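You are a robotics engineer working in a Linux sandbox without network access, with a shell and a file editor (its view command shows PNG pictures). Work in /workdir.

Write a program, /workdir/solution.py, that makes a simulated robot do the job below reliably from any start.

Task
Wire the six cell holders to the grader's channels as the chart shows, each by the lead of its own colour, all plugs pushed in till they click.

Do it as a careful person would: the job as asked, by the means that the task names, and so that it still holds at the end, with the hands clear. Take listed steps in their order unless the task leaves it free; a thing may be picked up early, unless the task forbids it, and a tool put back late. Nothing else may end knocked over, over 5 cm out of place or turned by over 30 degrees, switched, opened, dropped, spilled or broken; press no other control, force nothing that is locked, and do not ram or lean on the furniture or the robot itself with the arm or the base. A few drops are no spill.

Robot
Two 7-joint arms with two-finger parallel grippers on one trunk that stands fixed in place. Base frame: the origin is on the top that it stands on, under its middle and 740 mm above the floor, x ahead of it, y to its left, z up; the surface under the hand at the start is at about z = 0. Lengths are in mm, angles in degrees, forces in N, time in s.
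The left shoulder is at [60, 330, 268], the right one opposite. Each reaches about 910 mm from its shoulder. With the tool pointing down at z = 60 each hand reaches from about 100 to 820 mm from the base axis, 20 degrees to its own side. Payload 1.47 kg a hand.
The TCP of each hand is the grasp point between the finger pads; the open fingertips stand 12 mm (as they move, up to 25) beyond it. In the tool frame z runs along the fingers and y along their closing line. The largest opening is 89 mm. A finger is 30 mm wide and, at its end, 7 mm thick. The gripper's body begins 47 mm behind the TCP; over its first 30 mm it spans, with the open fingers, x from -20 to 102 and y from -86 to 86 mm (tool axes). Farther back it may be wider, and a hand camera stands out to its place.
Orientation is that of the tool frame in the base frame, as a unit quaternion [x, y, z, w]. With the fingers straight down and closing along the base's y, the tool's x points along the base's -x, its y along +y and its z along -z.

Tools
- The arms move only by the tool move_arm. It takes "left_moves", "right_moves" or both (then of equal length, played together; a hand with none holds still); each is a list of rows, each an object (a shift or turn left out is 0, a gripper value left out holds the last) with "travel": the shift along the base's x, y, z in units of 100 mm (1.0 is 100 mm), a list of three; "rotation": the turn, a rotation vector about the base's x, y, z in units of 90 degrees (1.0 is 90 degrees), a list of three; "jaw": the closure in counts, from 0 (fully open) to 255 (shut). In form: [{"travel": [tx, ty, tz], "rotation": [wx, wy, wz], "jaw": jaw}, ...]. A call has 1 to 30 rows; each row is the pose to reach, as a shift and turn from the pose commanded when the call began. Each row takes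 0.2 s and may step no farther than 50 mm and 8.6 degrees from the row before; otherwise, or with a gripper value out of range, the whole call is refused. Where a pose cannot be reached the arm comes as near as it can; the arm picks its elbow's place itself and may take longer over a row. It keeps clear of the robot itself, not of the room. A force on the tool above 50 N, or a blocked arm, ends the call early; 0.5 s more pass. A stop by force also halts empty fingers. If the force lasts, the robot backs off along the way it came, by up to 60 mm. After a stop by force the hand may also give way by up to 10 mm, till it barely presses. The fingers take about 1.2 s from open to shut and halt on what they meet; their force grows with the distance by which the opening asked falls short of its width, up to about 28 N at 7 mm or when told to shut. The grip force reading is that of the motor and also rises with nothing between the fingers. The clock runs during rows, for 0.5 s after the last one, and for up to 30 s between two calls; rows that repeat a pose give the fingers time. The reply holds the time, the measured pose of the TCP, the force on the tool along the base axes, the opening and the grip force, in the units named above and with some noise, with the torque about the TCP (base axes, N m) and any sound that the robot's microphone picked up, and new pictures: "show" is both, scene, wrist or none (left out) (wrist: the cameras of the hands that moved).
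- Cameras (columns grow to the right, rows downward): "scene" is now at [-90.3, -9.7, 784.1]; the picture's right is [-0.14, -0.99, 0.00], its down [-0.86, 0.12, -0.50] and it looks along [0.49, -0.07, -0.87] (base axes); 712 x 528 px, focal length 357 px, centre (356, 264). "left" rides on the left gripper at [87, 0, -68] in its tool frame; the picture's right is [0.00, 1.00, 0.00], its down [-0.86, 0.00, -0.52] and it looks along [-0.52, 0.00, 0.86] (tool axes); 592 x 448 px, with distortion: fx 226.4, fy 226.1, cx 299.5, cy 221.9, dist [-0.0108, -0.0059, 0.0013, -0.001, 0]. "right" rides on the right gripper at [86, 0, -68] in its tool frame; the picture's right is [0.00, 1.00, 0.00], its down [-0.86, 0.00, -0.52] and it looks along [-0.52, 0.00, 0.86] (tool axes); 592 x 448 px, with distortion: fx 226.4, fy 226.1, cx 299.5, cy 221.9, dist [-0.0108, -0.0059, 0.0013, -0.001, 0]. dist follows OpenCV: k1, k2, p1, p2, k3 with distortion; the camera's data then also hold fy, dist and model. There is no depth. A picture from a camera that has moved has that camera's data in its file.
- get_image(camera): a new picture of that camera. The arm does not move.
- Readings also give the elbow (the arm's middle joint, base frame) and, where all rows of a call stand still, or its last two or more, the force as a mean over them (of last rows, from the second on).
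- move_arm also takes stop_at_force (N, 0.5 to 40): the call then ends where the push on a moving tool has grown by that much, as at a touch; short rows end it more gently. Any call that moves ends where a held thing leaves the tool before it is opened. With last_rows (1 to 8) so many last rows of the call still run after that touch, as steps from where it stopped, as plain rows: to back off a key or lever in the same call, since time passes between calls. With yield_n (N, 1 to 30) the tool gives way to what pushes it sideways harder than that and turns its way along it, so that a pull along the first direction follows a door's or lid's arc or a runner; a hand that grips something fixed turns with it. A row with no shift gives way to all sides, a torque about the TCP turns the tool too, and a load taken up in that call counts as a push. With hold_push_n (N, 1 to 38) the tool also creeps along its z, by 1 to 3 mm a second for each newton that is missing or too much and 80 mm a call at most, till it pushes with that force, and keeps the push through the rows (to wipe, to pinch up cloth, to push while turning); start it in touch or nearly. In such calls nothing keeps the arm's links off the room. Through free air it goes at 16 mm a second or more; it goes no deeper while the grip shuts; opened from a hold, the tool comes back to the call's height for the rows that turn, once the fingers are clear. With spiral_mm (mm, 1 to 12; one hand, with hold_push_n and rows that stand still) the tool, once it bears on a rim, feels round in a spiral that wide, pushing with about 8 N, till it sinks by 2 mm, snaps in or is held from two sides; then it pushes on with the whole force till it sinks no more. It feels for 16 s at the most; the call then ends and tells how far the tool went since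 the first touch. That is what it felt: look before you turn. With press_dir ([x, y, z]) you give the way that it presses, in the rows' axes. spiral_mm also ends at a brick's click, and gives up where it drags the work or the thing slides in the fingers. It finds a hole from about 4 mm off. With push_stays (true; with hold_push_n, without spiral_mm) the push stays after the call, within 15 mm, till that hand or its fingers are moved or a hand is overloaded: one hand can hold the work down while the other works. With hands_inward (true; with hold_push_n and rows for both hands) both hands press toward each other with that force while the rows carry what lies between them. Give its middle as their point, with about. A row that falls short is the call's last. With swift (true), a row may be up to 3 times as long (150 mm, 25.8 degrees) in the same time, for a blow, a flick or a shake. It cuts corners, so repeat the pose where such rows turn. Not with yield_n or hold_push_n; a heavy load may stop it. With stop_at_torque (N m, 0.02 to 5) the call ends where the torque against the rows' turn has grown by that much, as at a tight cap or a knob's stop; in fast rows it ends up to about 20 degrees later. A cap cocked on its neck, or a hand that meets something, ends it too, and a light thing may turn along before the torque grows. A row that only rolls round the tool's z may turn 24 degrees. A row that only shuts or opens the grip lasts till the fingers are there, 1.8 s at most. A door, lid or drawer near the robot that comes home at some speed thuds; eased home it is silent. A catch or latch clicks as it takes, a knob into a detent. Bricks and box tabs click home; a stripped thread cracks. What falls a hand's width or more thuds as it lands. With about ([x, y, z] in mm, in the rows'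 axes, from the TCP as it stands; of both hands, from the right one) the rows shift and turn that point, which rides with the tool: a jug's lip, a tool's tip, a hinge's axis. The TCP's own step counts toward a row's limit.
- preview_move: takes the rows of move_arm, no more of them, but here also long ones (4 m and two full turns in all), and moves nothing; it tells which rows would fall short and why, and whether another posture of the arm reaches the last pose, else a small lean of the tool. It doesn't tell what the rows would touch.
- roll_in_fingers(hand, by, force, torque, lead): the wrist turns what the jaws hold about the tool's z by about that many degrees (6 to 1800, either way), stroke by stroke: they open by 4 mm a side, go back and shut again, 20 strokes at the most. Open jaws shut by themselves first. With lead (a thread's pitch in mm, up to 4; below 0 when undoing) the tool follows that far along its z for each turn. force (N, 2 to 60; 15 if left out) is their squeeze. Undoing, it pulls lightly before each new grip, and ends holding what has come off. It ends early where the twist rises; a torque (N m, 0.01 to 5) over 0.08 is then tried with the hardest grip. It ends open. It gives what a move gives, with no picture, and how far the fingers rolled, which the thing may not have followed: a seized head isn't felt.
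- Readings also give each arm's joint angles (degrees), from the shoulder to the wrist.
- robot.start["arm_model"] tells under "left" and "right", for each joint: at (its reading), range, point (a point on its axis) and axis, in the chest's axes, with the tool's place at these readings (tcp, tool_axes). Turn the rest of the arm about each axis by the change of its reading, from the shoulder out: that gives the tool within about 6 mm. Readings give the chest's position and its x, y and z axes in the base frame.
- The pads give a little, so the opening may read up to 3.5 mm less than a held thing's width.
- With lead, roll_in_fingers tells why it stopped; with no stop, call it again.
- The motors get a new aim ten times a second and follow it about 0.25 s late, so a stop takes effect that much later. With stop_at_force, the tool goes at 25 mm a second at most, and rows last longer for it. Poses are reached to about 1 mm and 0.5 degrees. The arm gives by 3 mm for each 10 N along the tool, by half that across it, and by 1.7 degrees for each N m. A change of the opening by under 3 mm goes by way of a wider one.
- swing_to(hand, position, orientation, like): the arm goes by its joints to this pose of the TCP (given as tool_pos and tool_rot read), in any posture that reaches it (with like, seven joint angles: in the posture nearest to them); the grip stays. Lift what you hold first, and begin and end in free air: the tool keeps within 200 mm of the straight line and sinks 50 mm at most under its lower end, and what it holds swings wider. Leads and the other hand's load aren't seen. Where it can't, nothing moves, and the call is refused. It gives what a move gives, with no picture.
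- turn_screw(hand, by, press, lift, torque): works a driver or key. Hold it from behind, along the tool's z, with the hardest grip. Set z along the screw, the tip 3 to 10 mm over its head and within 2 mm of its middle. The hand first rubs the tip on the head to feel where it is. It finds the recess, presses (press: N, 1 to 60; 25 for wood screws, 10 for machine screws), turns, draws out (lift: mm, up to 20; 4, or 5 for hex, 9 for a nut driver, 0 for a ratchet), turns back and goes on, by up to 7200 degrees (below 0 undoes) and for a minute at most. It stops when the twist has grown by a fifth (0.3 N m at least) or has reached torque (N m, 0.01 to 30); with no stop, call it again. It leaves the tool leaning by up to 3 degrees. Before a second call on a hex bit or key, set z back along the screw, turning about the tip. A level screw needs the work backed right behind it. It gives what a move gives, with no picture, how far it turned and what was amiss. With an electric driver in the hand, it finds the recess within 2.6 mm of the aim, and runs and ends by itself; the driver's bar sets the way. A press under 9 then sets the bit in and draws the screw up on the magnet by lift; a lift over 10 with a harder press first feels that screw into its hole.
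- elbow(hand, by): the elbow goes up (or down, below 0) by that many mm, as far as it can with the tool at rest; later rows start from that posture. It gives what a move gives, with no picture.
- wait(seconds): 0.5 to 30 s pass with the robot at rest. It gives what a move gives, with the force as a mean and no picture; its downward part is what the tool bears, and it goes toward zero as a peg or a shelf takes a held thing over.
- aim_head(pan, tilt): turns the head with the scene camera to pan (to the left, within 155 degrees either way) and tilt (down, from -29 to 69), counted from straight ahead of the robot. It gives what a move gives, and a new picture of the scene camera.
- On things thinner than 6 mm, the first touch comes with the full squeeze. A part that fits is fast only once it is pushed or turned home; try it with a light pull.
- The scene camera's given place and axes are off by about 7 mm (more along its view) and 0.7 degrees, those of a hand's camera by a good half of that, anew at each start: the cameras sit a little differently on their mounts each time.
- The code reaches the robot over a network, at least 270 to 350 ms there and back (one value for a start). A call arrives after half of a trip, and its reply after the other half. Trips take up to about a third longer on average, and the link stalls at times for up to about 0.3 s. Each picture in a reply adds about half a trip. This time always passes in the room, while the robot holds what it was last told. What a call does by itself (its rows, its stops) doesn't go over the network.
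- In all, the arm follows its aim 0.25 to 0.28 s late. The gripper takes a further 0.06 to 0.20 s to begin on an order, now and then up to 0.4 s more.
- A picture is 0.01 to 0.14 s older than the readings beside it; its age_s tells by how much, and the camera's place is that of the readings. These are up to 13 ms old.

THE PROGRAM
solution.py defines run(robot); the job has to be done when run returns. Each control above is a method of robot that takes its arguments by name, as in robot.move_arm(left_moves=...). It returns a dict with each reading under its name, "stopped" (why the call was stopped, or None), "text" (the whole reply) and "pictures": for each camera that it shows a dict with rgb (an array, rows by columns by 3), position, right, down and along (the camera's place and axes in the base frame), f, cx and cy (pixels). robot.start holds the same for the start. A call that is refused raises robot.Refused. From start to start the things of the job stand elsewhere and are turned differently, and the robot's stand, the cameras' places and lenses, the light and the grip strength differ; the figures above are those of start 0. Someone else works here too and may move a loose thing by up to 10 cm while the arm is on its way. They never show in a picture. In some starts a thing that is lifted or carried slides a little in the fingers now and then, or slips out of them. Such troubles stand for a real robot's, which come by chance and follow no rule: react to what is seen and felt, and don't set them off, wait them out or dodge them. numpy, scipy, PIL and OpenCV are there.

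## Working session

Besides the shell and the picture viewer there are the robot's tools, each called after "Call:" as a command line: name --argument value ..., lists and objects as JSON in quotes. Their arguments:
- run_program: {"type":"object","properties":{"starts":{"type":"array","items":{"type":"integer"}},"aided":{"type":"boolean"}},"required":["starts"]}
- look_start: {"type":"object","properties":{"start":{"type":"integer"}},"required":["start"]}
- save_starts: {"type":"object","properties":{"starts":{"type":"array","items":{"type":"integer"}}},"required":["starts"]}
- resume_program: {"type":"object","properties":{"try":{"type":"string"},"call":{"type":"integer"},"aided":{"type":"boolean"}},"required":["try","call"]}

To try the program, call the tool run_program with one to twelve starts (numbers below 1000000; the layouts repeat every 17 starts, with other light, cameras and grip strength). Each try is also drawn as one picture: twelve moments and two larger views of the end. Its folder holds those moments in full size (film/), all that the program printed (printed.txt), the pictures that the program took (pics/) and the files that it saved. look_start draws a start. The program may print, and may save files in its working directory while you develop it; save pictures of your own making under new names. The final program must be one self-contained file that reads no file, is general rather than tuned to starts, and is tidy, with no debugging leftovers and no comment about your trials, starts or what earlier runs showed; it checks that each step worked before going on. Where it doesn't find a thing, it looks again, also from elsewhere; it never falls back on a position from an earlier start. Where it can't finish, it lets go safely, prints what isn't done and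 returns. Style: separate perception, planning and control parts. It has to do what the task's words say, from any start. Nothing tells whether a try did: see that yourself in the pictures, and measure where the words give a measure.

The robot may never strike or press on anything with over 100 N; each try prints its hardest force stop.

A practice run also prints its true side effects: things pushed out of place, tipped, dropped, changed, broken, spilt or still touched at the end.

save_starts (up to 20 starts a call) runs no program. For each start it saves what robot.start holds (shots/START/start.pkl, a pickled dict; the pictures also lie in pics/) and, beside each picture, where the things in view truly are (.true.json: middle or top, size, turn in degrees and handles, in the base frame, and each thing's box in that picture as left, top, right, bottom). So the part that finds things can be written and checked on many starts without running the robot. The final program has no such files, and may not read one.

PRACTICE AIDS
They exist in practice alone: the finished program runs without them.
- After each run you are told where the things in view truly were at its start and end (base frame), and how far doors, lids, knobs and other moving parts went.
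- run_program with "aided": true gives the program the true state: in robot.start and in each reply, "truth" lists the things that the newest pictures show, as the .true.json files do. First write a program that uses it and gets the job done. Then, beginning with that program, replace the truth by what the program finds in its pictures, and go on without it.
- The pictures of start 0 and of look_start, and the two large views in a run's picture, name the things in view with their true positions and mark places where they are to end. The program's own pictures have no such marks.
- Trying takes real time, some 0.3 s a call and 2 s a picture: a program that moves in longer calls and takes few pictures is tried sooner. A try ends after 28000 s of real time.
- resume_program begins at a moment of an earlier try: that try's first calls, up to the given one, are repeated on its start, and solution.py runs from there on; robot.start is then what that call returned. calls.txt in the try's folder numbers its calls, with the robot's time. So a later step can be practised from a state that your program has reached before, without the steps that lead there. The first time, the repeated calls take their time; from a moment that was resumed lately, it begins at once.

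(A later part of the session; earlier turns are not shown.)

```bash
            change = end - start
            count = int(max(np.linalg.norm(change[:3]) / stride, np.abs(change[3:]).sum() / 7.0)) + 1
            for state in np.linspace(start, end, count + 1)[1:]:
                yield tool_pose(state[:3], *state[3:])

    def miss(self, pose):
        """The distance to a pose, counting a degree as three millimetres."""
        twist = Rotation.from_matrix(pose.axes @ self.pose.axes.T).magnitude()
        return max(np.linalg.norm(pose.origin - self.pose.origin), 3 * np.degrees(twist))

    def move(self, *poses, opening=None, stride=45.0, show="none", **options):
        """Go through the poses, till something stops the arm; returns the last reply."""
        steps = list(self.steps(poses, stride)) + [poses[-1]] * (show != "none")
        for batch in np.array_split(np.arange(len(steps)), len(steps) // 24 + 1):
            start = self.pose
            reply = self.send([self.row(start, steps[i], opening) for i in batch],
                              show=show if batch[-1] == len(steps) - 1 else "none", **options)
            if reply["stopped"] or self.miss(steps[batch[-1]]) > 4.5:
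                break
        return reply

    def settle(self, pose, tolerance):
        """Correct what the last move left over; tells whether the pose was reached."""
        for _ in range(2):
            if np.linalg.norm(pose.origin - self.pose.origin) < tolerance:
                break
            self.move(pose, stride=15.0)
        return self.miss(pose) < 3.5

    def way_to(self, pose, height):
        """The corners of a way to a pose that keeps at least at this height on its way across."""
        rise = [at_height(self.pose, height)] if self.pose.origin[2] < height - 5 else []
        over = [at_height(pose, height)] if pose.origin[2] < height - 5 else []
        return [*rise, *over, pose]

    def travel(self, pose, height=CRUISE_HEIGHT, **options):
        """Go to a pose with empty fingers, which change their opening only once they are up."""
        for attempt in range(3):
            if attempt == 2:
                self.free_wrist()
            if self.pose.origin[2] < height - 20:
                self.move(at_height(self.pose, height), stride=30)
            if self.pose.origin[2] > height - 20:
                reply = self.move(*self.way_to(pose, height), **options)
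                if self.miss(pose) < 8:
                    return reply
        raise Setback(f"the {self.side} arm cannot get there")

    def free_wrist(self):
        """Turn the wrist off the end of its range and swing the elbow out."""
        yaw, pitch, roll = self.arm.angles(self.pose)
        inward = -SIDES[self.side] * np.sign(self.reading("joint angles")[6])
        self.move(tool_pose(self.pose.origin, yaw + 6 * inward, pitch, roll))
        self.rig.call("elbow", hand=self.side, by=-30)

    def carry(self, pose):
        """Move slowly and stop where a cable pulls; tells whether the pose was reached."""
        for _ in range(4):
            reply = self.move(pose, stride=25, stop_at_force=SAFE_PULL)
            if (reply["stopped"] or np.linalg.norm(self.reading("force")) > 2.5) and self.pull() > 2:
                return False
            if self.miss(pose) < 5:
                return True
        return False

    def pull(self):
        self.send([{}] * 4)
        log("pull", self.reading("mean force"))
        return np.linalg.norm(self.reading("mean force"))

    def picture_from(self, pose, **options):
        return self.travel(pose, show="wrist", **options)["pictures"].get(self.side) or self.picture()

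    def picture(self):
        return self.send([{}], show="wrist")["pictures"][self.side]

    def set_fingers(self, opening):
        self.send([{"jaw": jaw_counts(opening)}])

    def push(self, way, force, spiral):
        """Press along a way with a force, feeling for a hole in a spiral that wide."""
        self.send([{}] * 15, hold_push_n=force, press_dir=way.tolist(), spiral_mm=spiral)


def jaw_counts(opening):
    return int(round(255 * (1 - opening / FULL_OPENING)))


class Setback(Exception):
    """A step did not work; the job goes on from a new look at the bench."""


class GiveUp(Exception):
    """The job cannot go on."""
EOF
cat > src/f_job.py <<'EOF'


# ======================================================================================
# The job
# ======================================================================================

PLUG_WIDTHS = (11.0, 15.8)
CABLE_WIDTHS = (1.0, 6.0)
PUSH_FORCE = 20.0
WIDEST_GAP = 1.5
HEAD_AIMS = ((-5, 55), (-18, 48), (8, 48), (-5, 66))
MOST_ROUNDS = 60


class Job:
    def __init__(self, robot):
        self.rig = Rig(robot)
        self.hands = {side: Hand(self.rig, side) for side in SIDES}
        self.hand = None
        self.rail = self.planner = self.overview = None
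        self.wanted = {}  # the lead's colour for each socket
        self.seated = set()
        self.doubted = set()  # seated, but perhaps pulled off their catch since
        self.plugs = []
        self.failed = []
        self.draws = dict.fromkeys(COLOURS, 0)  # since a plug of that lead last went in
        self.hold = None  # the frame of the held plug in the tool frame

    # ---- getting to know the bench ----

    def survey(self):
        for hand in self.hands.values():
            hand.travel(parking_pose(hand.side), opening=FULL_OPENING)
        rail, chart = self.read_bench()
        self.wanted = {**rail.holder_colours, **dict(zip(CHANNELS, chart))}
        self.rail = self.locate_sockets(rail)
        self.planner = Planner(self.rail, [hand.arm for hand in self.hands.values()])

    def read_bench(self):
        for pan, tilt in HEAD_AIMS:
            view = View(self.rig.call("aim_head", pan=pan, tilt=tilt)["pictures"]["scene"])
            rail = find_rail(view)
            chart = rail and read_chart(view, rail)
            log("scene", rail and (rail.frame.origin, rail.frame.heading, list(rail.holder_colours.values())), chart)
            if chart:
                return rail, chart
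        raise GiveUp("the holders or the chart could not be made out")

    def locate_sockets(self, rail):
        shots = []
        for side in SIDES:
            hand = self.use(side)
            for number in range(len(calibration_poses(rail, side))):
                picture = hand.picture_from(calibration_poses(rail, side)[number], height=0)
                shots.append((side, picture, hand.solids()))
                if len(shots) == 1:
                    rail = snap_rail(View(picture), rail) or rail
        rail, mounts, agreeing = calibrate(shots, rail)
        log("calibrated", rail.frame.origin, rail.frame.heading, mounts, agreeing, np.abs(rail.offsets).max())
        if min(agreeing.values()) < 10:
            raise GiveUp("the sockets could not be made out")
        for side, mount in mounts.items():
            self.hands[side].mount = mount
        return rail

    def use(self, side):
        """The hand of this side, once the other one is out of its way."""
        if self.hand and self.hand.side != side:
            self.hand.travel(parking_pose(self.hand.side), height=160)
        self.hand = self.hands[side]
        return self.hand

    def bench_view(self, picture):
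        """A view with the robot, the rail and the seated plugs masked."""
        solids = self.hand.solids() + self.rail.solids()
        solids += [arm.shoulder.to_base(corners(*ARM_FOOT)) for arm in self.planner.arms]
        solids += [self.rail.seated_plug(index).to_base(PLUG_ROOM) for index in self.seated]
        return View(picture, self.hand.mount, solids)

    def sockets(self, colour):
        """The open and the filled sockets of a lead."""
        own = [index for index, wanted in self.wanted.items() if wanted == colour]
        return ([index for index in own if index not in self.seated],
                [index for index in own if index in self.seated])

    def obstacles(self, but=None):
        return Obstacles([self.rail.seated_plug(index) for index in self.seated],
                         [plug.frame for plug in self.plugs if plug is not but])

    # ---- choosing what to do next ----

    def wire(self):
        for _ in range(MOST_ROUNDS):
            task = None
            try:
                if self.rig.heard("pop"):
                    self.doubted |= self.seated
                    self.inspect()
                if self.seated == set(self.wanted) and self.all_fast():
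                    return
                task = self.next_task()
                log("task", type(task).__name__, task.target.colour, task.target.frame.origin, task.target.frame.heading, task.grasp.arm.side, task.grasp.arm.angles(task.grasp.pose), getattr(task, "socket", None) if isinstance(task, Pick) else task.target.along, getattr(task, "direct", None), "cost", task.cost)
                self.use(task.grasp.arm.side)
                if isinstance(task, Pick):
                    self.plug_in(task)
                else:
                    self.draw_out(task)
            except Setback as reason:
                log("SETBACK", reason)
                self.failed += [task.target] if task else []
                self.let_go()
        raise GiveUp("too many attempts were needed")

    def next_task(self):
        middle = np.mean([plug.frame.origin[1] for plug in self.plugs] or [self.rail.frame.origin[1]])
        for side, y in ((self.hand.side, middle), ("left", 240), ("right", -240), ("right", 50)):
            picture = self.use(side).picture_from(overview_pose(self.rail, side, y), opening=FULL_OPENING)
            self.overview = self.bench_view(picture)
            self.plugs = find_plugs(self.overview, self.rail)
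            log("plugs", [(p.colour, *p.frame.origin[:2].round().tolist(), round(p.frame.heading)) for p in self.plugs])
            tasks = [task for colour in COLOURS for task in self.tasks_for(colour)]
            if tasks:
                return min(tasks, key=lambda task: task.cost)
        self.inspect()
        raise Setback("no lead that can be taken is to be seen")

    def tasks_for(self, colour):
        """What can be done for a lead. One that has been begun is preferred."""
        view, bench_z = self.overview, self.rail.bench_z
        open_sockets, filled = self.sockets(colour)
        plugs = [plug for plug in self.plugs if plug.colour == colour]
        begun = 150 * bool(filled or self.draws[colour])
        traces = []
        for plug in plugs if open_sockets else ():
            trace = trace_cable(view, colour, plug.frame, bench_z, 260)
            traces.append(trace)
            penalty = 190 * cable_on_top(view, plug, trace) + 250 * self.failures(plug) - begun
            for pick in self.planner.picks(plug, open_sockets, self.obstacles(but=plug),
                                           cable_beside(view, plug)):
                yield replace(pick, cost=pick.cost + penalty)
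        if open_sockets and filled and not plugs:
            whole = trace_cable(view, colour, self.rail.seated_plug(filled[0]), bench_z, 520)
            traces.append(whole[:30:-1])
        for trace in traces:
            spots = [replace(spot, clutter=spot.clutter + 0.15 * self.failures(spot))
                     for spot in cable_spots(view, colour, trace)]
            draw = self.planner.draw(spots, 90 + 35 * (self.draws[colour] % 4), self.obstacles())
            if draw:
                cost = self.planner.distance(trace[0]) + 130 + 0.5 * draw.cost + 70 * self.draws[colour]
                yield replace(draw, cost=cost - begun)

    def failures(self, target):
        """How often taking this plug or piece of cable at this place has failed."""
        return sum(type(other) is type(target) and other.colour == target.colour
                   and np.linalg.norm(other.frame.origin - target.frame.origin) < 25
                   for other in self.failed)

    # ---- plugging in ----

    def plug_in(self, task):
        planned = task.target
        task = self.aim(task)
        self.grip_plug(task.grasp)
        start = self.hand.pose
        try:
            for spiral in (4, 7) if task.direct else ():
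                self.bring(task.socket)
                if self.insert(task.socket, spiral):
                    self.seated.add(task.socket)
                    self.draws[planned.colour] = 0
                    return
        except Snag:
            self.lay_down(start)
            raise
        except Setback:
            if self.hold is None:
                raise
        self.lay_aside(planned, task.socket)

    def aim(self, task):
        """Take a last look at the plug; returns the task as that look has it."""
        hand, planned = self.hand, task.target
        for _ in range(3):
            hover = moved(task.grasp.pose, HOVER * UP)
            view = self.bench_view(hand.picture_from(hover, opening=task.grasp.opening))
            plug = find_plug_again(view, task.target)
            if plug is None:
                raise Setback("the plug is no longer there")
            trace = trace_cable(view, plug.colour, plug.frame, self.rail.bench_z, 60)
            covered, beside = cable_on_top(view, plug, trace), cable_beside(view, plug)
            log("close look", plug.frame.origin, plug.frame.heading, plug.body, plug.boot, "beside", beside, "covered", covered)
            if (covered or plug.body < 0.7) and not self.failures(planned) and self.draws[plug.colour] < 2:
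                raise Setback("a cable lies on the plug")
            picks = self.planner.picks(plug, [task.socket], self.obstacles(but=planned), beside, [hand.arm])
            task = min(picks, default=None, key=lambda pick: pick.cost + hand.miss(pick.grasp.pose) / 9)
            if task is None:
                raise Setback("the plug has no room")
            if hand.miss(moved(task.grasp.pose, HOVER * UP)) < 60:
                return task
        raise Setback("the plug looks different from each side")

    def come_down(self, grasp):
        """Lower the open fingers to a grasp; returns by how much they stay above it."""
        hand, above = self.hand, moved(grasp.pose, 16 * UP)
        hand.move(moved(grasp.pose, HOVER * UP), above, opening=grasp.opening, stride=20)
        if not hand.settle(above, 1.0):
            raise Setback("the grasp is out of reach")
        hand.move(grasp.pose, stride=5, stop_at_force=5)
        return hand.pose.origin[2] - grasp.pose.origin[2]

    def grip_plug(self, grasp):
        hand = self.hand
        if self.come_down(grasp) > 3:
            raise Setback("something is under the fingers")
        hold = hand.pose.holding(grasp.pose.carrying(grasp.hold))
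        hand.set_fingers(0)
        log("gripped", hand.opening, hand.pose.origin - grasp.pose.origin, hold.origin)
        if not PLUG_WIDTHS[0] < hand.opening < PLUG_WIDTHS[1]:
            raise Setback("the fingers did not close on the plug alone")
        self.hold = Frame(hold.origin * [1, 0, 1], grasp.hold.axes)

    def carry(self, pose):
        for corner in self.hand.way_to(pose, CARRY_HEIGHT):
            arrived = self.hand.carry(corner)
            if self.hand.opening < PLUG_WIDTHS[0]:
                self.hold = None
                raise Setback("the plug slipped out")
            if not arrived:
                raise Snag("the lead is caught")

    def bring(self, socket):
        """Carry the plug before its socket and see how it sits in the fingers by then."""
        hand, level = self.hand, squared(self.hold)
        self.carry(at_height(pose_for(self.planner.staging_frame(socket), level), CARRY_HEIGHT))
        seen = find_held_plug(View(hand.picture(), hand.mount), hand.pose.carrying(level))
        log("held", hand.opening, seen, level.origin)
        if seen is None:
            raise Setback("the plug cannot be made out between the fingers")
        rise, tip = seen
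        self.hold = level.carrying(Frame(rise * UP, turn("y", tip)))

    def insert(self, socket, spiral):
        """Push the plug home and let go of it; tells whether it clicked."""
        hand, inward = self.hand, self.rail.frame.axes[:, 0]
        home = self.planner.insertion_pose(socket, self.hold, self.obstacles())
        if home is None:
            log("sits badly")
            raise Setback("the plug sits badly in the fingers")
        before = moved(home, -15 * inward)
        self.carry(before)
        hand.settle(before, 0.7)
        self.rig.heard("snap")
        hand.push(inward, PUSH_FORCE, spiral)
        log("pushed", hand.pose.origin - home.origin, self.rig.sounds, hand.opening)
        if self.rig.heard("snap") and (home.origin - hand.pose.origin) @ inward < 8:
            hand.set_fingers(WIDE_OPENING)
            self.hold = None
            return True
        hand.move(moved(hand.pose, -20 * inward), stride=5)
        return False

    # ---- laying things down ----

    def resting_pose(self, colour, hold, heading, near, obstacles, tail):
        return self.planner.resting_pose(
            self.hand.arm, hold, heading, near, self.sockets(colour), obstacles,
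            lambda origins: crowding(self.overview, colour, origins, heading, tail))

    def lay_aside(self, plug, socket):
        """Lay the held plug in the open, pointing at the rail, so that it can be gripped anew."""
        pose = self.resting_pose(plug.colour, squared(self.hold), self.rail.frame.heading,
                                 self.planner.staging_frame(socket).origin, self.obstacles(but=plug), 70)
        if pose is None:
            raise Setback("there is no place for the plug")
        log("lay aside", pose.origin)
        self.carry(moved(pose, 14 * UP))
        self.let_go()

    def lay_down(self, pose):
        """Take what is held back to where it was gripped."""
        above = moved(pose, 14 * UP)
        height = min(self.hand.pose.origin[2], CARRY_HEIGHT)
        self.hand.move(*self.hand.way_to(above, height), stride=25, stop_at_force=2 * SAFE_PULL)
        self.let_go()

    def let_go(self):
        """Lower what the fingers hold to the bench, and open them."""
        hand = self.hand
        if self.hold is not None:
            depth = max(self.hold.origin[2] + BODY_HALF[2] - 1, fingertip_depth(14))
            hand.move(at_height(hand.pose, self.rail.bench_z + depth), stride=8, stop_at_force=4)
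            self.hold = None
        if hand.opening < NARROW_OPENING - 2:
            hand.set_fingers(NARROW_OPENING + 3)

    def draw_out(self, task):
        hand, spot, grasp = self.hand, task.target, task.grasp
        self.draws[spot.colour] += 1
        picture = hand.picture_from(moved(grasp.pose, HOVER * UP), opening=grasp.opening)
        frame = find_cable_again(self.bench_view(picture), spot)
        if frame is None:
            raise Setback("the cable is no longer there")
        grasp = self.planner.cable_grasp(hand.arm, frame, spot.along, grasp.hold.axes[0, 0] > 0)
        others = Obstacles(self.obstacles().seated,
                           [plug.frame for plug in self.plugs if plug.colour != spot.colour])
        goal = self.resting_pose(spot.colour, grasp.hold, frame.heading, frame.origin, others,
                                 spot.along + 20)
        if goal is None or not self.planner.has_room(grasp, self.obstacles()):
            raise Setback("there is no room to draw the lead out")
        if self.come_down(replace(grasp, pose=moved(grasp.pose, -0.5 * UP))) > 4:
            raise Setback("something is under the fingers")
        hand.set_fingers(0)
        log("cable gripped", hand.opening, hand.pose.origin - grasp.pose.origin, hand.reading("force"), "goal", goal.origin, goal.to_base(grasp.hold.origin))
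        if not CABLE_WIDTHS[0] < hand.opening < CABLE_WIDTHS[1]:
            raise Setback("the fingers did not close on the cable alone")
        self.hold = grasp.hold
        height = min(spot.along + 75, 240)
        ahead = 0.7 * spot.along * frame.axes[:, 0]
        for corner in (at_height(hand.pose, height), at_height(moved(goal, ahead), height), moved(goal, 14 * UP)):
            if not hand.carry(corner):
                raise Setback("the lead is caught")
            log("drawing", hand.pose.origin, hand.opening, hand.picture() and "")
        self.let_go()

    # ---- checking ----

    def inspect(self):
        """Look at all sockets from above, and press each plug that does not look home."""
        unsure = {}
        for side, group in zip(("left", "left", "right"), np.reshape(range(len(SOCKET_Y)), (3, -1))):
            hand = self.use(side)
            picture = hand.picture_from(inspection_pose(self.rail, group), opening=FULL_OPENING)
            for index in map(int, group):
                gap = socket_gap(View(picture, hand.mount), self.rail, index, self.wanted[index])
                if (gap is None or gap > WIDEST_GAP) if index in self.seated else gap is not None:
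                    unsure[index] = gap or 0.0
        for index, gap in unsure.items():
            self.press(index, gap)

    def press(self, socket, gap=0.0):
        """Feel whether a socket has its plug, and push that home."""
        inward = self.rail.frame.axes[:, 0]
        grasp = self.planner.pressing_grasp(socket)
        hand, pose = self.use(grasp.arm.side), moved(grasp.pose, -gap * inward)
        hand.travel(moved(pose, HOVER * UP), opening=grasp.opening)
        self.come_down(replace(grasp, pose=pose))
        hand.set_fingers(0)
        gripped = hand.opening > PLUG_WIDTHS[0]
        if gripped:
            hand.push(inward, PUSH_FORCE, 1)
        log("pressed", socket, gap, hand.opening, hand.pose.origin - grasp.pose.origin, self.rig.sounds)
        hand.set_fingers(WIDE_OPENING)
        self.doubted.discard(socket)
        (self.seated.add if gripped else self.seated.discard)(socket)

    def all_fast(self):
        for socket in sorted(self.doubted & self.seated):
            self.press(socket)
        self.inspect()
        return self.seated == set(self.wanted) and "pop" not in "".join(self.rig.sounds)

    def finish(self):
        if self.hand:
            self.let_go()
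            self.hand.travel(parking_pose(self.hand.side), height=160)


class Snag(Setback):
    pass


def run(robot):
    job = Job(robot)
    try:
        job.survey()
        job.wire()
    except (GiveUp, Setback, robot.Refused) as reason:
        print("Not finished:", reason)
    job.finish()
    log("END", sorted(job.seated), "failed", len(job.failed))
EOF
sed -i 's/from dataclasses import dataclass, field/from dataclasses import dataclass, field, replace/' src/a_model.py
sed -i 's/tool_angles(p,side)/Arm(side,level_frame([60,330*SIDES[side],268],0)).angles(p)/' tmp/calls.py
dev/build.sh; python -m pyflakes solution.py 2>&1 | head
```

```text
1625 solution.py
python3.13: No module named pyflakes
```

```bash
cd /workdir && ls && ls src dev tmp runs && wc -l src/*.py && cat dev/build.sh dev/wrap.py && cat src/a_model.py src/b_perception.py
```

```text
dev
pics
runs
shots
solution.py
src
start0
tmp
dev:
base.py
build.sh
exp1.py
exp2.py
wrap.py

runs:
002_start1
003_start0
004_start0
005_start0
006_start0
007_start0
009_start0
010_start0
011_start0
011_start1
011_start2
011_start3
012_start2
013_start0
014_start1

src:
a_model.py
b_perception.py
c_plugs.py
d_planning.py
e_control.py
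f_job.py

tmp:
a.png
b.png
c.png
calls.py
cam.py
grid.py
lib.py
m0.png
m1.png
mont.py
new1.py
show.py
src_v2
t1.py
t10.py
t11.py
t12.py
t13.py
t14.py
t15.py
t16.py
t17.py
t2.py
t20.py
t21.py
t22.py
t3.py
t4.py
t5.py
t6.py
t7.py
t8.py
t9.py
tr.py
z.png
  157 src/a_model.py
  274 src/b_perception.py
  321 src/c_plugs.py
  291 src/d_planning.py
  168 src/e_control.py
  380 src/f_job.py
 1591 total
#!/bin/sh
# build.sh [extra.py]: development build of solution.py
cd /workdir
cat src/[a-z]_*.py $1 dev/wrap.py > solution.py && python -c "import ast;ast.parse(open('solution.py').read())" && wc -l solution.py


# ---------------- development wrapper ----------------
import pickle as _pickle, time as _time, traceback as _tb
np.set_printoptions(precision=1, suppress=True, linewidth=220)
_CALLS = []
MOST_ROUNDS = globals().get('DEV_ROUNDS', 20)
def log(*a):
    print('[%d]' % len(_CALLS), *[round(x, 2) if isinstance(x, (float, np.floating)) else x for x in a], flush=True)
def _strip(r):
    r = dict(r)
    r['pictures'] = {k: {a: b for a, b in v.items() if a != 'rgb'} for k, v in r.get('pictures', {}).items()}
    return r
class _Tap:
    def __init__(s, robot):
        s.r = robot; s.start = robot.start; s.Refused = robot.Refused
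    def __getattr__(s, name):
        def f(**kw):
            r = getattr(s.r, name)(**kw)
            _CALLS.append((name, kw, _strip(r)))
            if r.get('heard') and 'hold_push_n' not in kw: log('HEARD', r['heard'])
            if r.get('stopped') and 'hold_push_n' not in kw: log('STOPPED', r['stopped'])
            return r
        return f
_run = globals().get('dev_run', run)
def run(robot):
    t = _time.time()
    try:
        _run(_Tap(robot))
    except Exception:
        print(_tb.format_exc())
    finally:
        _pickle.dump((_strip(robot.start), _CALLS), open('log.pkl', 'wb'))
        print('real', round(_time.time() - t), 'cpu', round(_time.process_time()), 'calls', len(_CALLS), 'clock', _CALLS[-1][2].get('clock') if _CALLS else 0)
"""Wire six cell holders to the channels of a cell grader, as its chart shows.

The parts: what is known of the things and the hands, perception, planning, control, the job.
Lengths are in mm, angles in degrees, forces in N; places are in the base frame unless named
otherwise.
"""
from dataclasses import dataclass, field, replace
from functools import cache, cached_property
from itertools import product

import cv2
import numpy as np
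from scipy.optimize import least_squares, linear_sum_assignment
from scipy.spatial.transform import Rotation

# ======================================================================================
# The things and the hands
# ======================================================================================

UP = np.array([0.0, 0.0, 1.0])

# The colour of each lead as a multiple of the bench top's (red, green, blue).
TINTS = {
    "red": (1.33, 0.52, 0.60),
    "yellow": (1.58, 1.45, 0.57),
    "green": (0.57, 1.12, 0.88),
    "blue": (0.55, 0.87, 1.85),
    "purple": (0.86, 0.58, 1.62),
    "white": (1.60, 1.68, 2.10),
}
COLOURS = tuple(TINTS)

# The rail's frame: origin in the middle of its row of sockets, x into them, y left, z up.
SOCKET_HEIGHT = 36.0
SOCKET_Y = np.array([318, 249, 180, 107.5, 64.5, 21.5, -21.5, -64.5, -107.5, -180, -249, -318])
HOLDERS = (0, 1, 2, 9, 10, 11)
CHANNELS = (3, 4, 5, 6, 7, 8)
RAIL_BOXES = (
    ((0, -138, -36), (105, 138, 45)),  # grader
    ((-1, -348, -36), (102, 348, 21)),  # holders
    ((-3, -382, -36), (110, 382, -30)),  # base plate
    ((110, -200, -36), (260, 200, 320)),  # chart and its stand
)
CHART_FOOT = np.array([155.0, 0.0, 49.0])
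CHART_LEAN = 21.0

FULL_OPENING = 89.0
FINGERS_DOWN = np.diag([-1.0, 1.0, -1.0])


def turn(axis, degrees):
    return Rotation.from_euler(axis, degrees, degrees=True).as_matrix()


def wrapped(degrees):
    return (degrees + 180.0) % 360.0 - 180.0


def direction(heading):
    return turn("z", heading)[:, 0]


def corners(low, high):
    return np.array(list(product(*zip(low, high))), float)


def ring(x, radius, count=12):
    angles = np.linspace(0, 2 * np.pi, count, endpoint=False)
    return np.c_[np.full(count, x), radius * np.cos(angles), radius * np.sin(angles)]


# A plug's frame: origin in the middle of its square body, x toward the pin.
BODY_HALF = np.array([14.0, 6.5, 6.5])
PIN_TIP, BOOT_END = 24.0, -24.0
PLUG_TOP = corners((-13.0, -5.7, 6.5), (13.0, 5.7, 6.5))[::2]
PLUG_BODY = np.concatenate([corners(-half, half) for half in BODY_HALF - 1.2 * (1 - np.eye(3))])
PLUG_BOOT = np.r_[ring(-14.0, 4.5), ring(BOOT_END, 3.0)]
PLUG_ROOM = corners((-15, -8, -7.5), (15, 8, 8))
CABLE_RADIUS, CABLE_LENGTH = 1.8, 440.0
PLUG_TAIL = np.r_[ring(BOOT_END, CABLE_RADIUS), ring(-32.0, CABLE_RADIUS)]


@dataclass(frozen=True)
class Frame:
    origin: np.ndarray
    axes: np.ndarray

    def to_base(self, points):
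        return self.origin + np.asarray(points, float) @ self.axes.T

    def to_local(self, points):
        return (np.asarray(points, float) - self.origin) @ self.axes

    def carrying(self, inner):
        return Frame(self.to_base(inner.origin), self.axes @ inner.axes)

    def holding(self, outer):
        return Frame(self.to_local(outer.origin), self.axes.T @ outer.axes)

    @property
    def heading(self):
        return float(np.degrees(np.arctan2(self.axes[1, 0], self.axes[0, 0])))


def level_frame(origin, heading):
    return Frame(np.asarray(origin, float), turn("z", heading))


@dataclass
class Rail:
    """The grader and the holders on their base plate."""

    frame: Frame
    holder_colours: dict
    offsets: np.ndarray = field(default_factory=lambda: np.zeros((len(SOCKET_Y), 3)))

    def socket(self, index):
        place = np.array([0.0, SOCKET_Y[index], 0.0]) + self.offsets[index]
        return Frame(self.frame.to_base(place), self.frame.axes)

    def seated_plug(self, index):
        return Frame(self.socket(index).to_base([-BODY_HALF[0], 0, 0]), self.frame.axes)

    @property
    def bench_z(self):
        return self.frame.origin[2] - SOCKET_HEIGHT

    def solids(self):
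        return [self.frame.to_base(corners(*box)) for box in RAIL_BOXES]


def fingertip_depth(opening):
    """How far the fingertips stand beyond the TCP; the fingers swing on links."""
    return 24.6 - (opening / 2 - 7.0) ** 2 / 110.0


def hand_parts(opening):
    """The corners of the hand's convex parts in the tool frame."""
    pad, tip = opening / 2, fingertip_depth(opening)
    link = min(pad + 52, 86.0)
    finger = [
        corners((-15, pad, tip - 10), (15, pad + 7, tip)),
        corners((-15, pad, tip - 43), (15, pad + 14, tip - 10)),
        np.r_[corners((-17, pad, tip - 50), (17, pad + 16, tip - 40)),
              corners((-15, 10, -56), (15, 30, -54))],
        np.r_[corners((-9, pad + 5, tip - 52), (9, pad + 15, tip - 42)),
              corners((-9, link - 12, -52 - pad / 2), (9, link, -38 - pad / 2))],
    ]
    return finger + [part * [1, -1, 1] for part in finger] + [
        np.r_[corners((-21, -54, -49), (21, 54, -47)), corners((-38, -54, -150), (38, 54, -110))],
        corners((-58, -17, -123), (-33, 17, -80)),
    ]


CAMERA_HOUSING = corners((73, -17, -102), (112, 17, -62))
ARM_FOOT = ((-68, -68, -280), (68, 68, 60))  # about its shoulder


# ======================================================================================
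# Perception
# ======================================================================================


def ramp(values, low, high):
    return np.clip((values - low) / (high - low), 0.0, 1.0)


def plane_grid(origin, across, down, size, step):
    """Rows by columns of points on a plane."""
    columns, rows = np.meshgrid(np.arange(0, size[0] + step / 2, step),
                                np.arange(0, size[1] + step / 2, step))
    return origin + columns[..., None] * np.asarray(across) + rows[..., None] * np.asarray(down)


class View:
    """A picture with its camera, and what each pixel's colour tells."""

    def __init__(self, picture, mount=None, solids=()):
        """mount corrects the camera's place (mm) and turn (degrees); solids hide the bench."""
        self.picture = picture
        self.rgb = picture["rgb"]
        self.solids = solids
        given = np.array([picture["right"], picture["down"], picture["along"]], float).T
        self.frame = Frame(np.array(picture["position"], float),
                           Rotation.from_matrix(given).as_matrix())
        if mount is not None:
            twist = Rotation.from_rotvec(mount[3:], degrees=True).as_matrix()
            self.frame = self.frame.carrying(Frame(mount[:3], twist))
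        self.focal = np.array([picture["f"], picture.get("fy", picture["f"])])
        self.centre = np.array([picture["cx"], picture["cy"]])
        self.distortion = np.array(picture.get("dist", np.zeros(5)), float)

    def project(self, points):
        """Pixels of points; those far outside the field of view land well off the picture."""
        local = self.frame.to_local(points)
        flat = local[..., :2] / np.maximum(local[..., 2:], 1.0)
        x, y = flat[..., 0], flat[..., 1]
        squared = np.minimum(x * x + y * y, 3.0)
        k1, k2, p1, p2, k3 = self.distortion
        gain = 1 + squared * (k1 + squared * (k2 + squared * k3))
        xc, yc = np.clip(x, -2, 2), np.clip(y, -2, 2)
        bent = np.stack([x * gain + 2 * p1 * xc * yc + p2 * (squared + 2 * xc * xc),
                         y * gain + p1 * (squared + 2 * yc * yc) + 2 * p2 * xc * yc], -1)
        return bent * self.focal + self.centre

    def pixels_per_mm(self, point):
        return self.focal[0] / max(self.frame.to_local(point)[2], 1.0)

    def sample(self, image, points):
        """The image's values at the points, 0 off the picture."""
        points = np.asarray(points, float)
        pixels = np.clip(self.project(points).reshape(-1, 2), -9, 9999).astype(np.float32)
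        count, width = len(pixels), 1024
        pixels = np.pad(pixels, ((0, -count % width), (0, 0))).reshape(-1, width, 2)
        values = cv2.remap(image, pixels, None, cv2.INTER_LINEAR)
        return values.reshape((-1,) + image.shape[2:])[:count].reshape(
            points.shape[:-1] + image.shape[2:])

    @cached_property
    def open(self):
        """1 where no known solid stands in the way."""
        mask = np.ones(self.rgb.shape[:2], np.uint8)
        for solid in self.solids:
            points = edge_points(solid)
            points = points[self.frame.to_local(points)[:, 2] > 5]
            if len(points) > 2:
                pixels = np.clip(self.project(points), -5000, 5000).round().astype(np.int32)
                cv2.fillConvexPoly(mask, cv2.convexHull(pixels), 0)
        return cv2.erode(mask, np.ones((3, 3))).astype(np.float32)

    @cached_property
    def brightness(self):
        return self.rgb.max(2).astype(np.float32)

    @cached_property
    def relative(self):
        """The picture as a multiple of the bench top's colour."""
        bench = plane_grid([440, 380, 0], [0, -1, 0], [-1, 0, 0], (800, 320), 5)
        rgb = self.rgb.astype(np.float32)
        seen = self.sample(rgb, bench)[self.sample(self.open, bench) > 0.99]
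        if len(seen) < 100:
            seen = rgb[self.open > 0]
        return rgb / np.maximum(np.median(seen, 0), 1).astype(np.float32)

    @cached_property
    def colours(self):
        """For each lead colour, how much of each pixel it fills (0 to 1)."""
        relative = self.relative
        level = relative.mean(2)
        tints = np.array([TINTS[name] for name in COLOURS[:-1]], np.float32)
        hues = tints - tints.mean(1, keepdims=True)
        lengths = np.linalg.norm(hues, axis=1)
        along = (relative - level[..., None]) @ (hues / lengths[:, None]).T
        nearest = along.argmax(2)
        maps = {}
        for i, name in enumerate(COLOURS[:-1]):
            amount = along[..., i] / lengths[i]
            purity = amount * (tints[i].mean() + 0.1) / (level + 0.1)
            maps[name] = np.minimum(ramp(purity, 0.32, 0.72), ramp(amount, 0.12, 0.40)) * (nearest == i)
        maps["white"] = ramp((relative / np.float32(TINTS["white"])).min(2), 0.55, 0.80)
        return {name: image.astype(np.float32) for name, image in maps.items()}

    @cached_property
    def any_colour(self):
        return np.max(list(self.colours.values()), 0)

    @cached_property
    def dark(self):
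        """How much of each pixel is black plastic."""
        return (ramp(self.relative.max(2), 0.85, 0.50) * (1 - self.any_colour)).astype(np.float32)


def edge_points(solid, steps=5):
    """Points on the lines between all corners of a convex solid."""
    first, second = np.triu_indices(len(solid), 1)
    shares = np.linspace(0, 1, steps)[:, None, None]
    return (solid[first] * (1 - shares) + solid[second] * shares).reshape(-1, 3)


# ---- the rail and the chart ----------------------------------------------------------


def find_rail(view):
    """The rail by the coloured patches that its holders' lids and fronts make, or None."""
    step, patch, patch_middle = 4.0, (15, 35), 33.0
    shifts = np.round(-SOCKET_Y[list(HOLDERS)] / step).astype(int)
    best = (0.0,)
    for heading in np.arange(-40, 41, 2.0):
        around = level_frame([500, 0, SOCKET_HEIGHT + 21], heading)
        grid = around.to_base(plane_grid([300, 700, 0], [0, -1, 0], [-1, 0, 0], (1400, 600), step))
        lids = np.array([cv2.blur(view.sample(view.colours[name], grid), patch)
                         for name in COLOURS])
        slots = np.array([np.roll(lids, -shift, 2) for shift in shifts])
        score = (slots.max(0) + 0.05).prod(0) * (slots.max(1) + 0.05).prod(0)
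        row, column = np.unravel_index(score.argmax(), score.shape)
        if score[row, column] > best[0]:
            best = (score[row, column], heading, grid[row, column], slots[:, :, row, column])
    if len(best) == 1:
        return None
    _, heading, middle, fills = best
    slots, names = linear_sum_assignment(-fills)
    if np.sort(fills[slots, names])[0] < 0.3:
        return None
    origin = np.r_[(middle - patch_middle * direction(heading))[:2], SOCKET_HEIGHT]
    return Rail(level_frame(origin, heading),
                {HOLDERS[slot]: COLOURS[name] for slot, name in zip(slots, names)})


def read_chart(view, rail):
    """The colours of the chart's rows from the top down, or None."""
    step, swatch = 2.0, (21, 9)
    down = -turn("y", CHART_LEAN) @ UP
    top = CHART_FOOT - 300 * down + [0, 200, 0]
    grid = rail.frame.to_base(plane_grid(top, [0, -1, 0], down, (400, 330), step))
    places = {}
    for name in COLOURS[:-1]:
        fill = cv2.blur(view.sample(view.colours[name], grid), swatch)
        fill = cv2.GaussianBlur(fill, (0, 0), 2)
        if fill.max() < 0.6:
            return None
        places[name] = np.array(np.unravel_index(fill.argmax(), fill.shape), float)
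    order = sorted(places, key=lambda name: places[name][0])
    spots = np.array([places[name] for name in order])
    gaps = np.diff(spots[:, 0])
    rows = np.r_[0, np.cumsum(np.round(gaps / np.median(gaps)))].astype(int)
    slope, start = np.polyfit(rows, spots, 1)
    if len(set(rows)) < 5 or rows[-1] > 5 or np.abs(spots - start - np.outer(rows, slope)).max() > 4:
        return None
    if rows[-1] == 5:
        white_row = min(set(range(6)) - set(rows))
    else:
        grey = view.sample(view.brightness, grid)
        white_row = max((-1, 5), key=lambda row: empty_box_match(grey, start + row * slope))
    return [name for _, name in sorted(zip(np.r_[rows, white_row], order + ["white"]))]


def empty_box_match(grey, middle):
    """How well an outlined, blank swatch shows near a place of the flattened chart."""
    box = np.ones((19, 35), np.float32)
    cv2.rectangle(box, (3, 2), (31, 16), 0, 1)
    patch = cv2.getRectSubPix(grey, (43, 25), (float(middle[1]), float(middle[0])))
    return cv2.matchTemplate(patch, cv2.GaussianBlur(box, (0, 0), 1), cv2.TM_CCOEFF_NORMED).max()


# ---- sockets, and the hand cameras' true places ---------------------------------------


def snap_rail(view, rail):
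    """Shift and turn a roughly known rail onto the dark discs of the grader's sockets."""
    discs = np.c_[np.zeros(6), SOCKET_Y[list(CHANNELS)], np.zeros(6)][:, None]
    inside, outside = discs + ring(0, 7.0, 8), discs + ring(0, 13.0, 8)
    shifts = np.array(list(product(np.arange(-30, 31, 2.0), np.arange(-26, 27, 2.0), [0.0])))
    best = (0.0, None)
    for twist in np.arange(-4, 4.1, 1.0):
        frame = level_frame(rail.frame.origin, rail.frame.heading + twist)
        dark, light = (view.sample(view.brightness, frame.to_base(part + shifts[:, None, None]))
                       for part in (inside, outside))
        score = (light.min(2) / (dark.max(2) + light.min(2) + 1) - 0.5).clip(0).mean(1)
        if score.max() > best[0]:
            best = (score.max(), Frame(frame.to_base(shifts[score.argmax()]), frame.axes))
    return Rail(best[1], rail.holder_colours) if best[0] > 0.08 else None


def sight_socket(view, rail, index, reach):
    """The pixel of a socket's middle, looked for within reach of where it should be, or None."""
    step = 0.25
    radius = 10.0 if index in CHANNELS else 3.3
    half = round((radius + 3) / step)
    span = half + round(reach / step)
    socket = rail.socket(index)
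    grid = socket.to_base(plane_grid([0, span * step, span * step], [0, -1, 0], [0, 0, -1],
                                     (2 * span * step,) * 2, step))
    rim = socket.to_base(ring(0, radius + 4))
    if view.sample(view.open, rim).min() < 0.99 or view.pixels_per_mm(socket.origin) * radius < 2.2:
        return None
    axis = np.arange(-half, half + 1) * step
    disc = ramp(np.hypot(*np.meshgrid(axis, axis)), radius - step, radius + step)
    disc = cv2.GaussianBlur(disc.astype(np.float32), (0, 0), 0.5 / step)
    score = cv2.matchTemplate(view.sample(view.brightness, grid), disc, cv2.TM_CCOEFF_NORMED)
    row, column = np.unravel_index(score.argmax(), score.shape)
    if score.max() < 0.85 or min(row, column) == 0 or max(row, column) == len(score) - 1:
        return None
    offset = (fine_peak(score, (row, column)) + half - span) * step
    return view.project(socket.to_base([0, -offset[0], -offset[1]]))


def calibrate(shots, rail):
    """Fit the rail and the hand cameras' mounts to the sockets that the shots show.

    shots holds (side, picture, solids). Returns the rail, the mounts by side and the number of
    sightings by side that agree with the fit.
    """
    sides = sorted({side for side, _, _ in shots})
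    count = len(SOCKET_Y)
    rough = rail.frame

    def unpack(values):
        frame = level_frame(rough.origin + values[:3], rough.heading + values[3])
        offsets = values[4:4 + 3 * count].reshape(count, 3)
        return (Rail(frame, rail.holder_colours, offsets),
                dict(zip(sides, values[4 + 3 * count:].reshape(-1, 6))))

    spread = np.r_[50, 50, 20, 10, np.full(3 * count, 0.5), [6, 6, 6, 1, 1, 1] * len(sides)]
    values = np.zeros(len(spread))
    for reach in (11.0, 5.0, 2.5):
        fitted, mounts = unpack(values)
        sightings = []
        for side, picture, solids in shots:
            view = View(picture, mounts[side], solids)
            seen = {i: sight_socket(view, fitted, i, reach)
                    for i in (CHANNELS if reach > 5 else range(count))}
            seen = {i: pixel for i, pixel in seen.items() if pixel is not None}
            if seen:
                sightings.append((side, picture, list(seen), np.array(list(seen.values()))))
        if not sightings:
            return rail, mounts, dict.fromkeys(sides, 0)

        def misses(trial):
            fitted, mounts = unpack(trial)
            places = np.array([fitted.socket(i).origin for i in range(count)])
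            return [View(picture, mounts[side]).project(places[seen]) - pixels
                    for side, picture, seen, pixels in sightings]

        values = least_squares(
            lambda trial: np.r_[np.concatenate(misses(trial)).ravel() / 0.25, trial / spread],
            values, loss="soft_l1", x_scale=spread, max_nfev=40).x
    agreeing = dict.fromkeys(sides, 0)
    for (side, *_), miss in zip(sightings, misses(values)):
        agreeing[side] += int((np.linalg.norm(miss, axis=1) < 0.8).sum())
    return *unpack(values), agreeing
```

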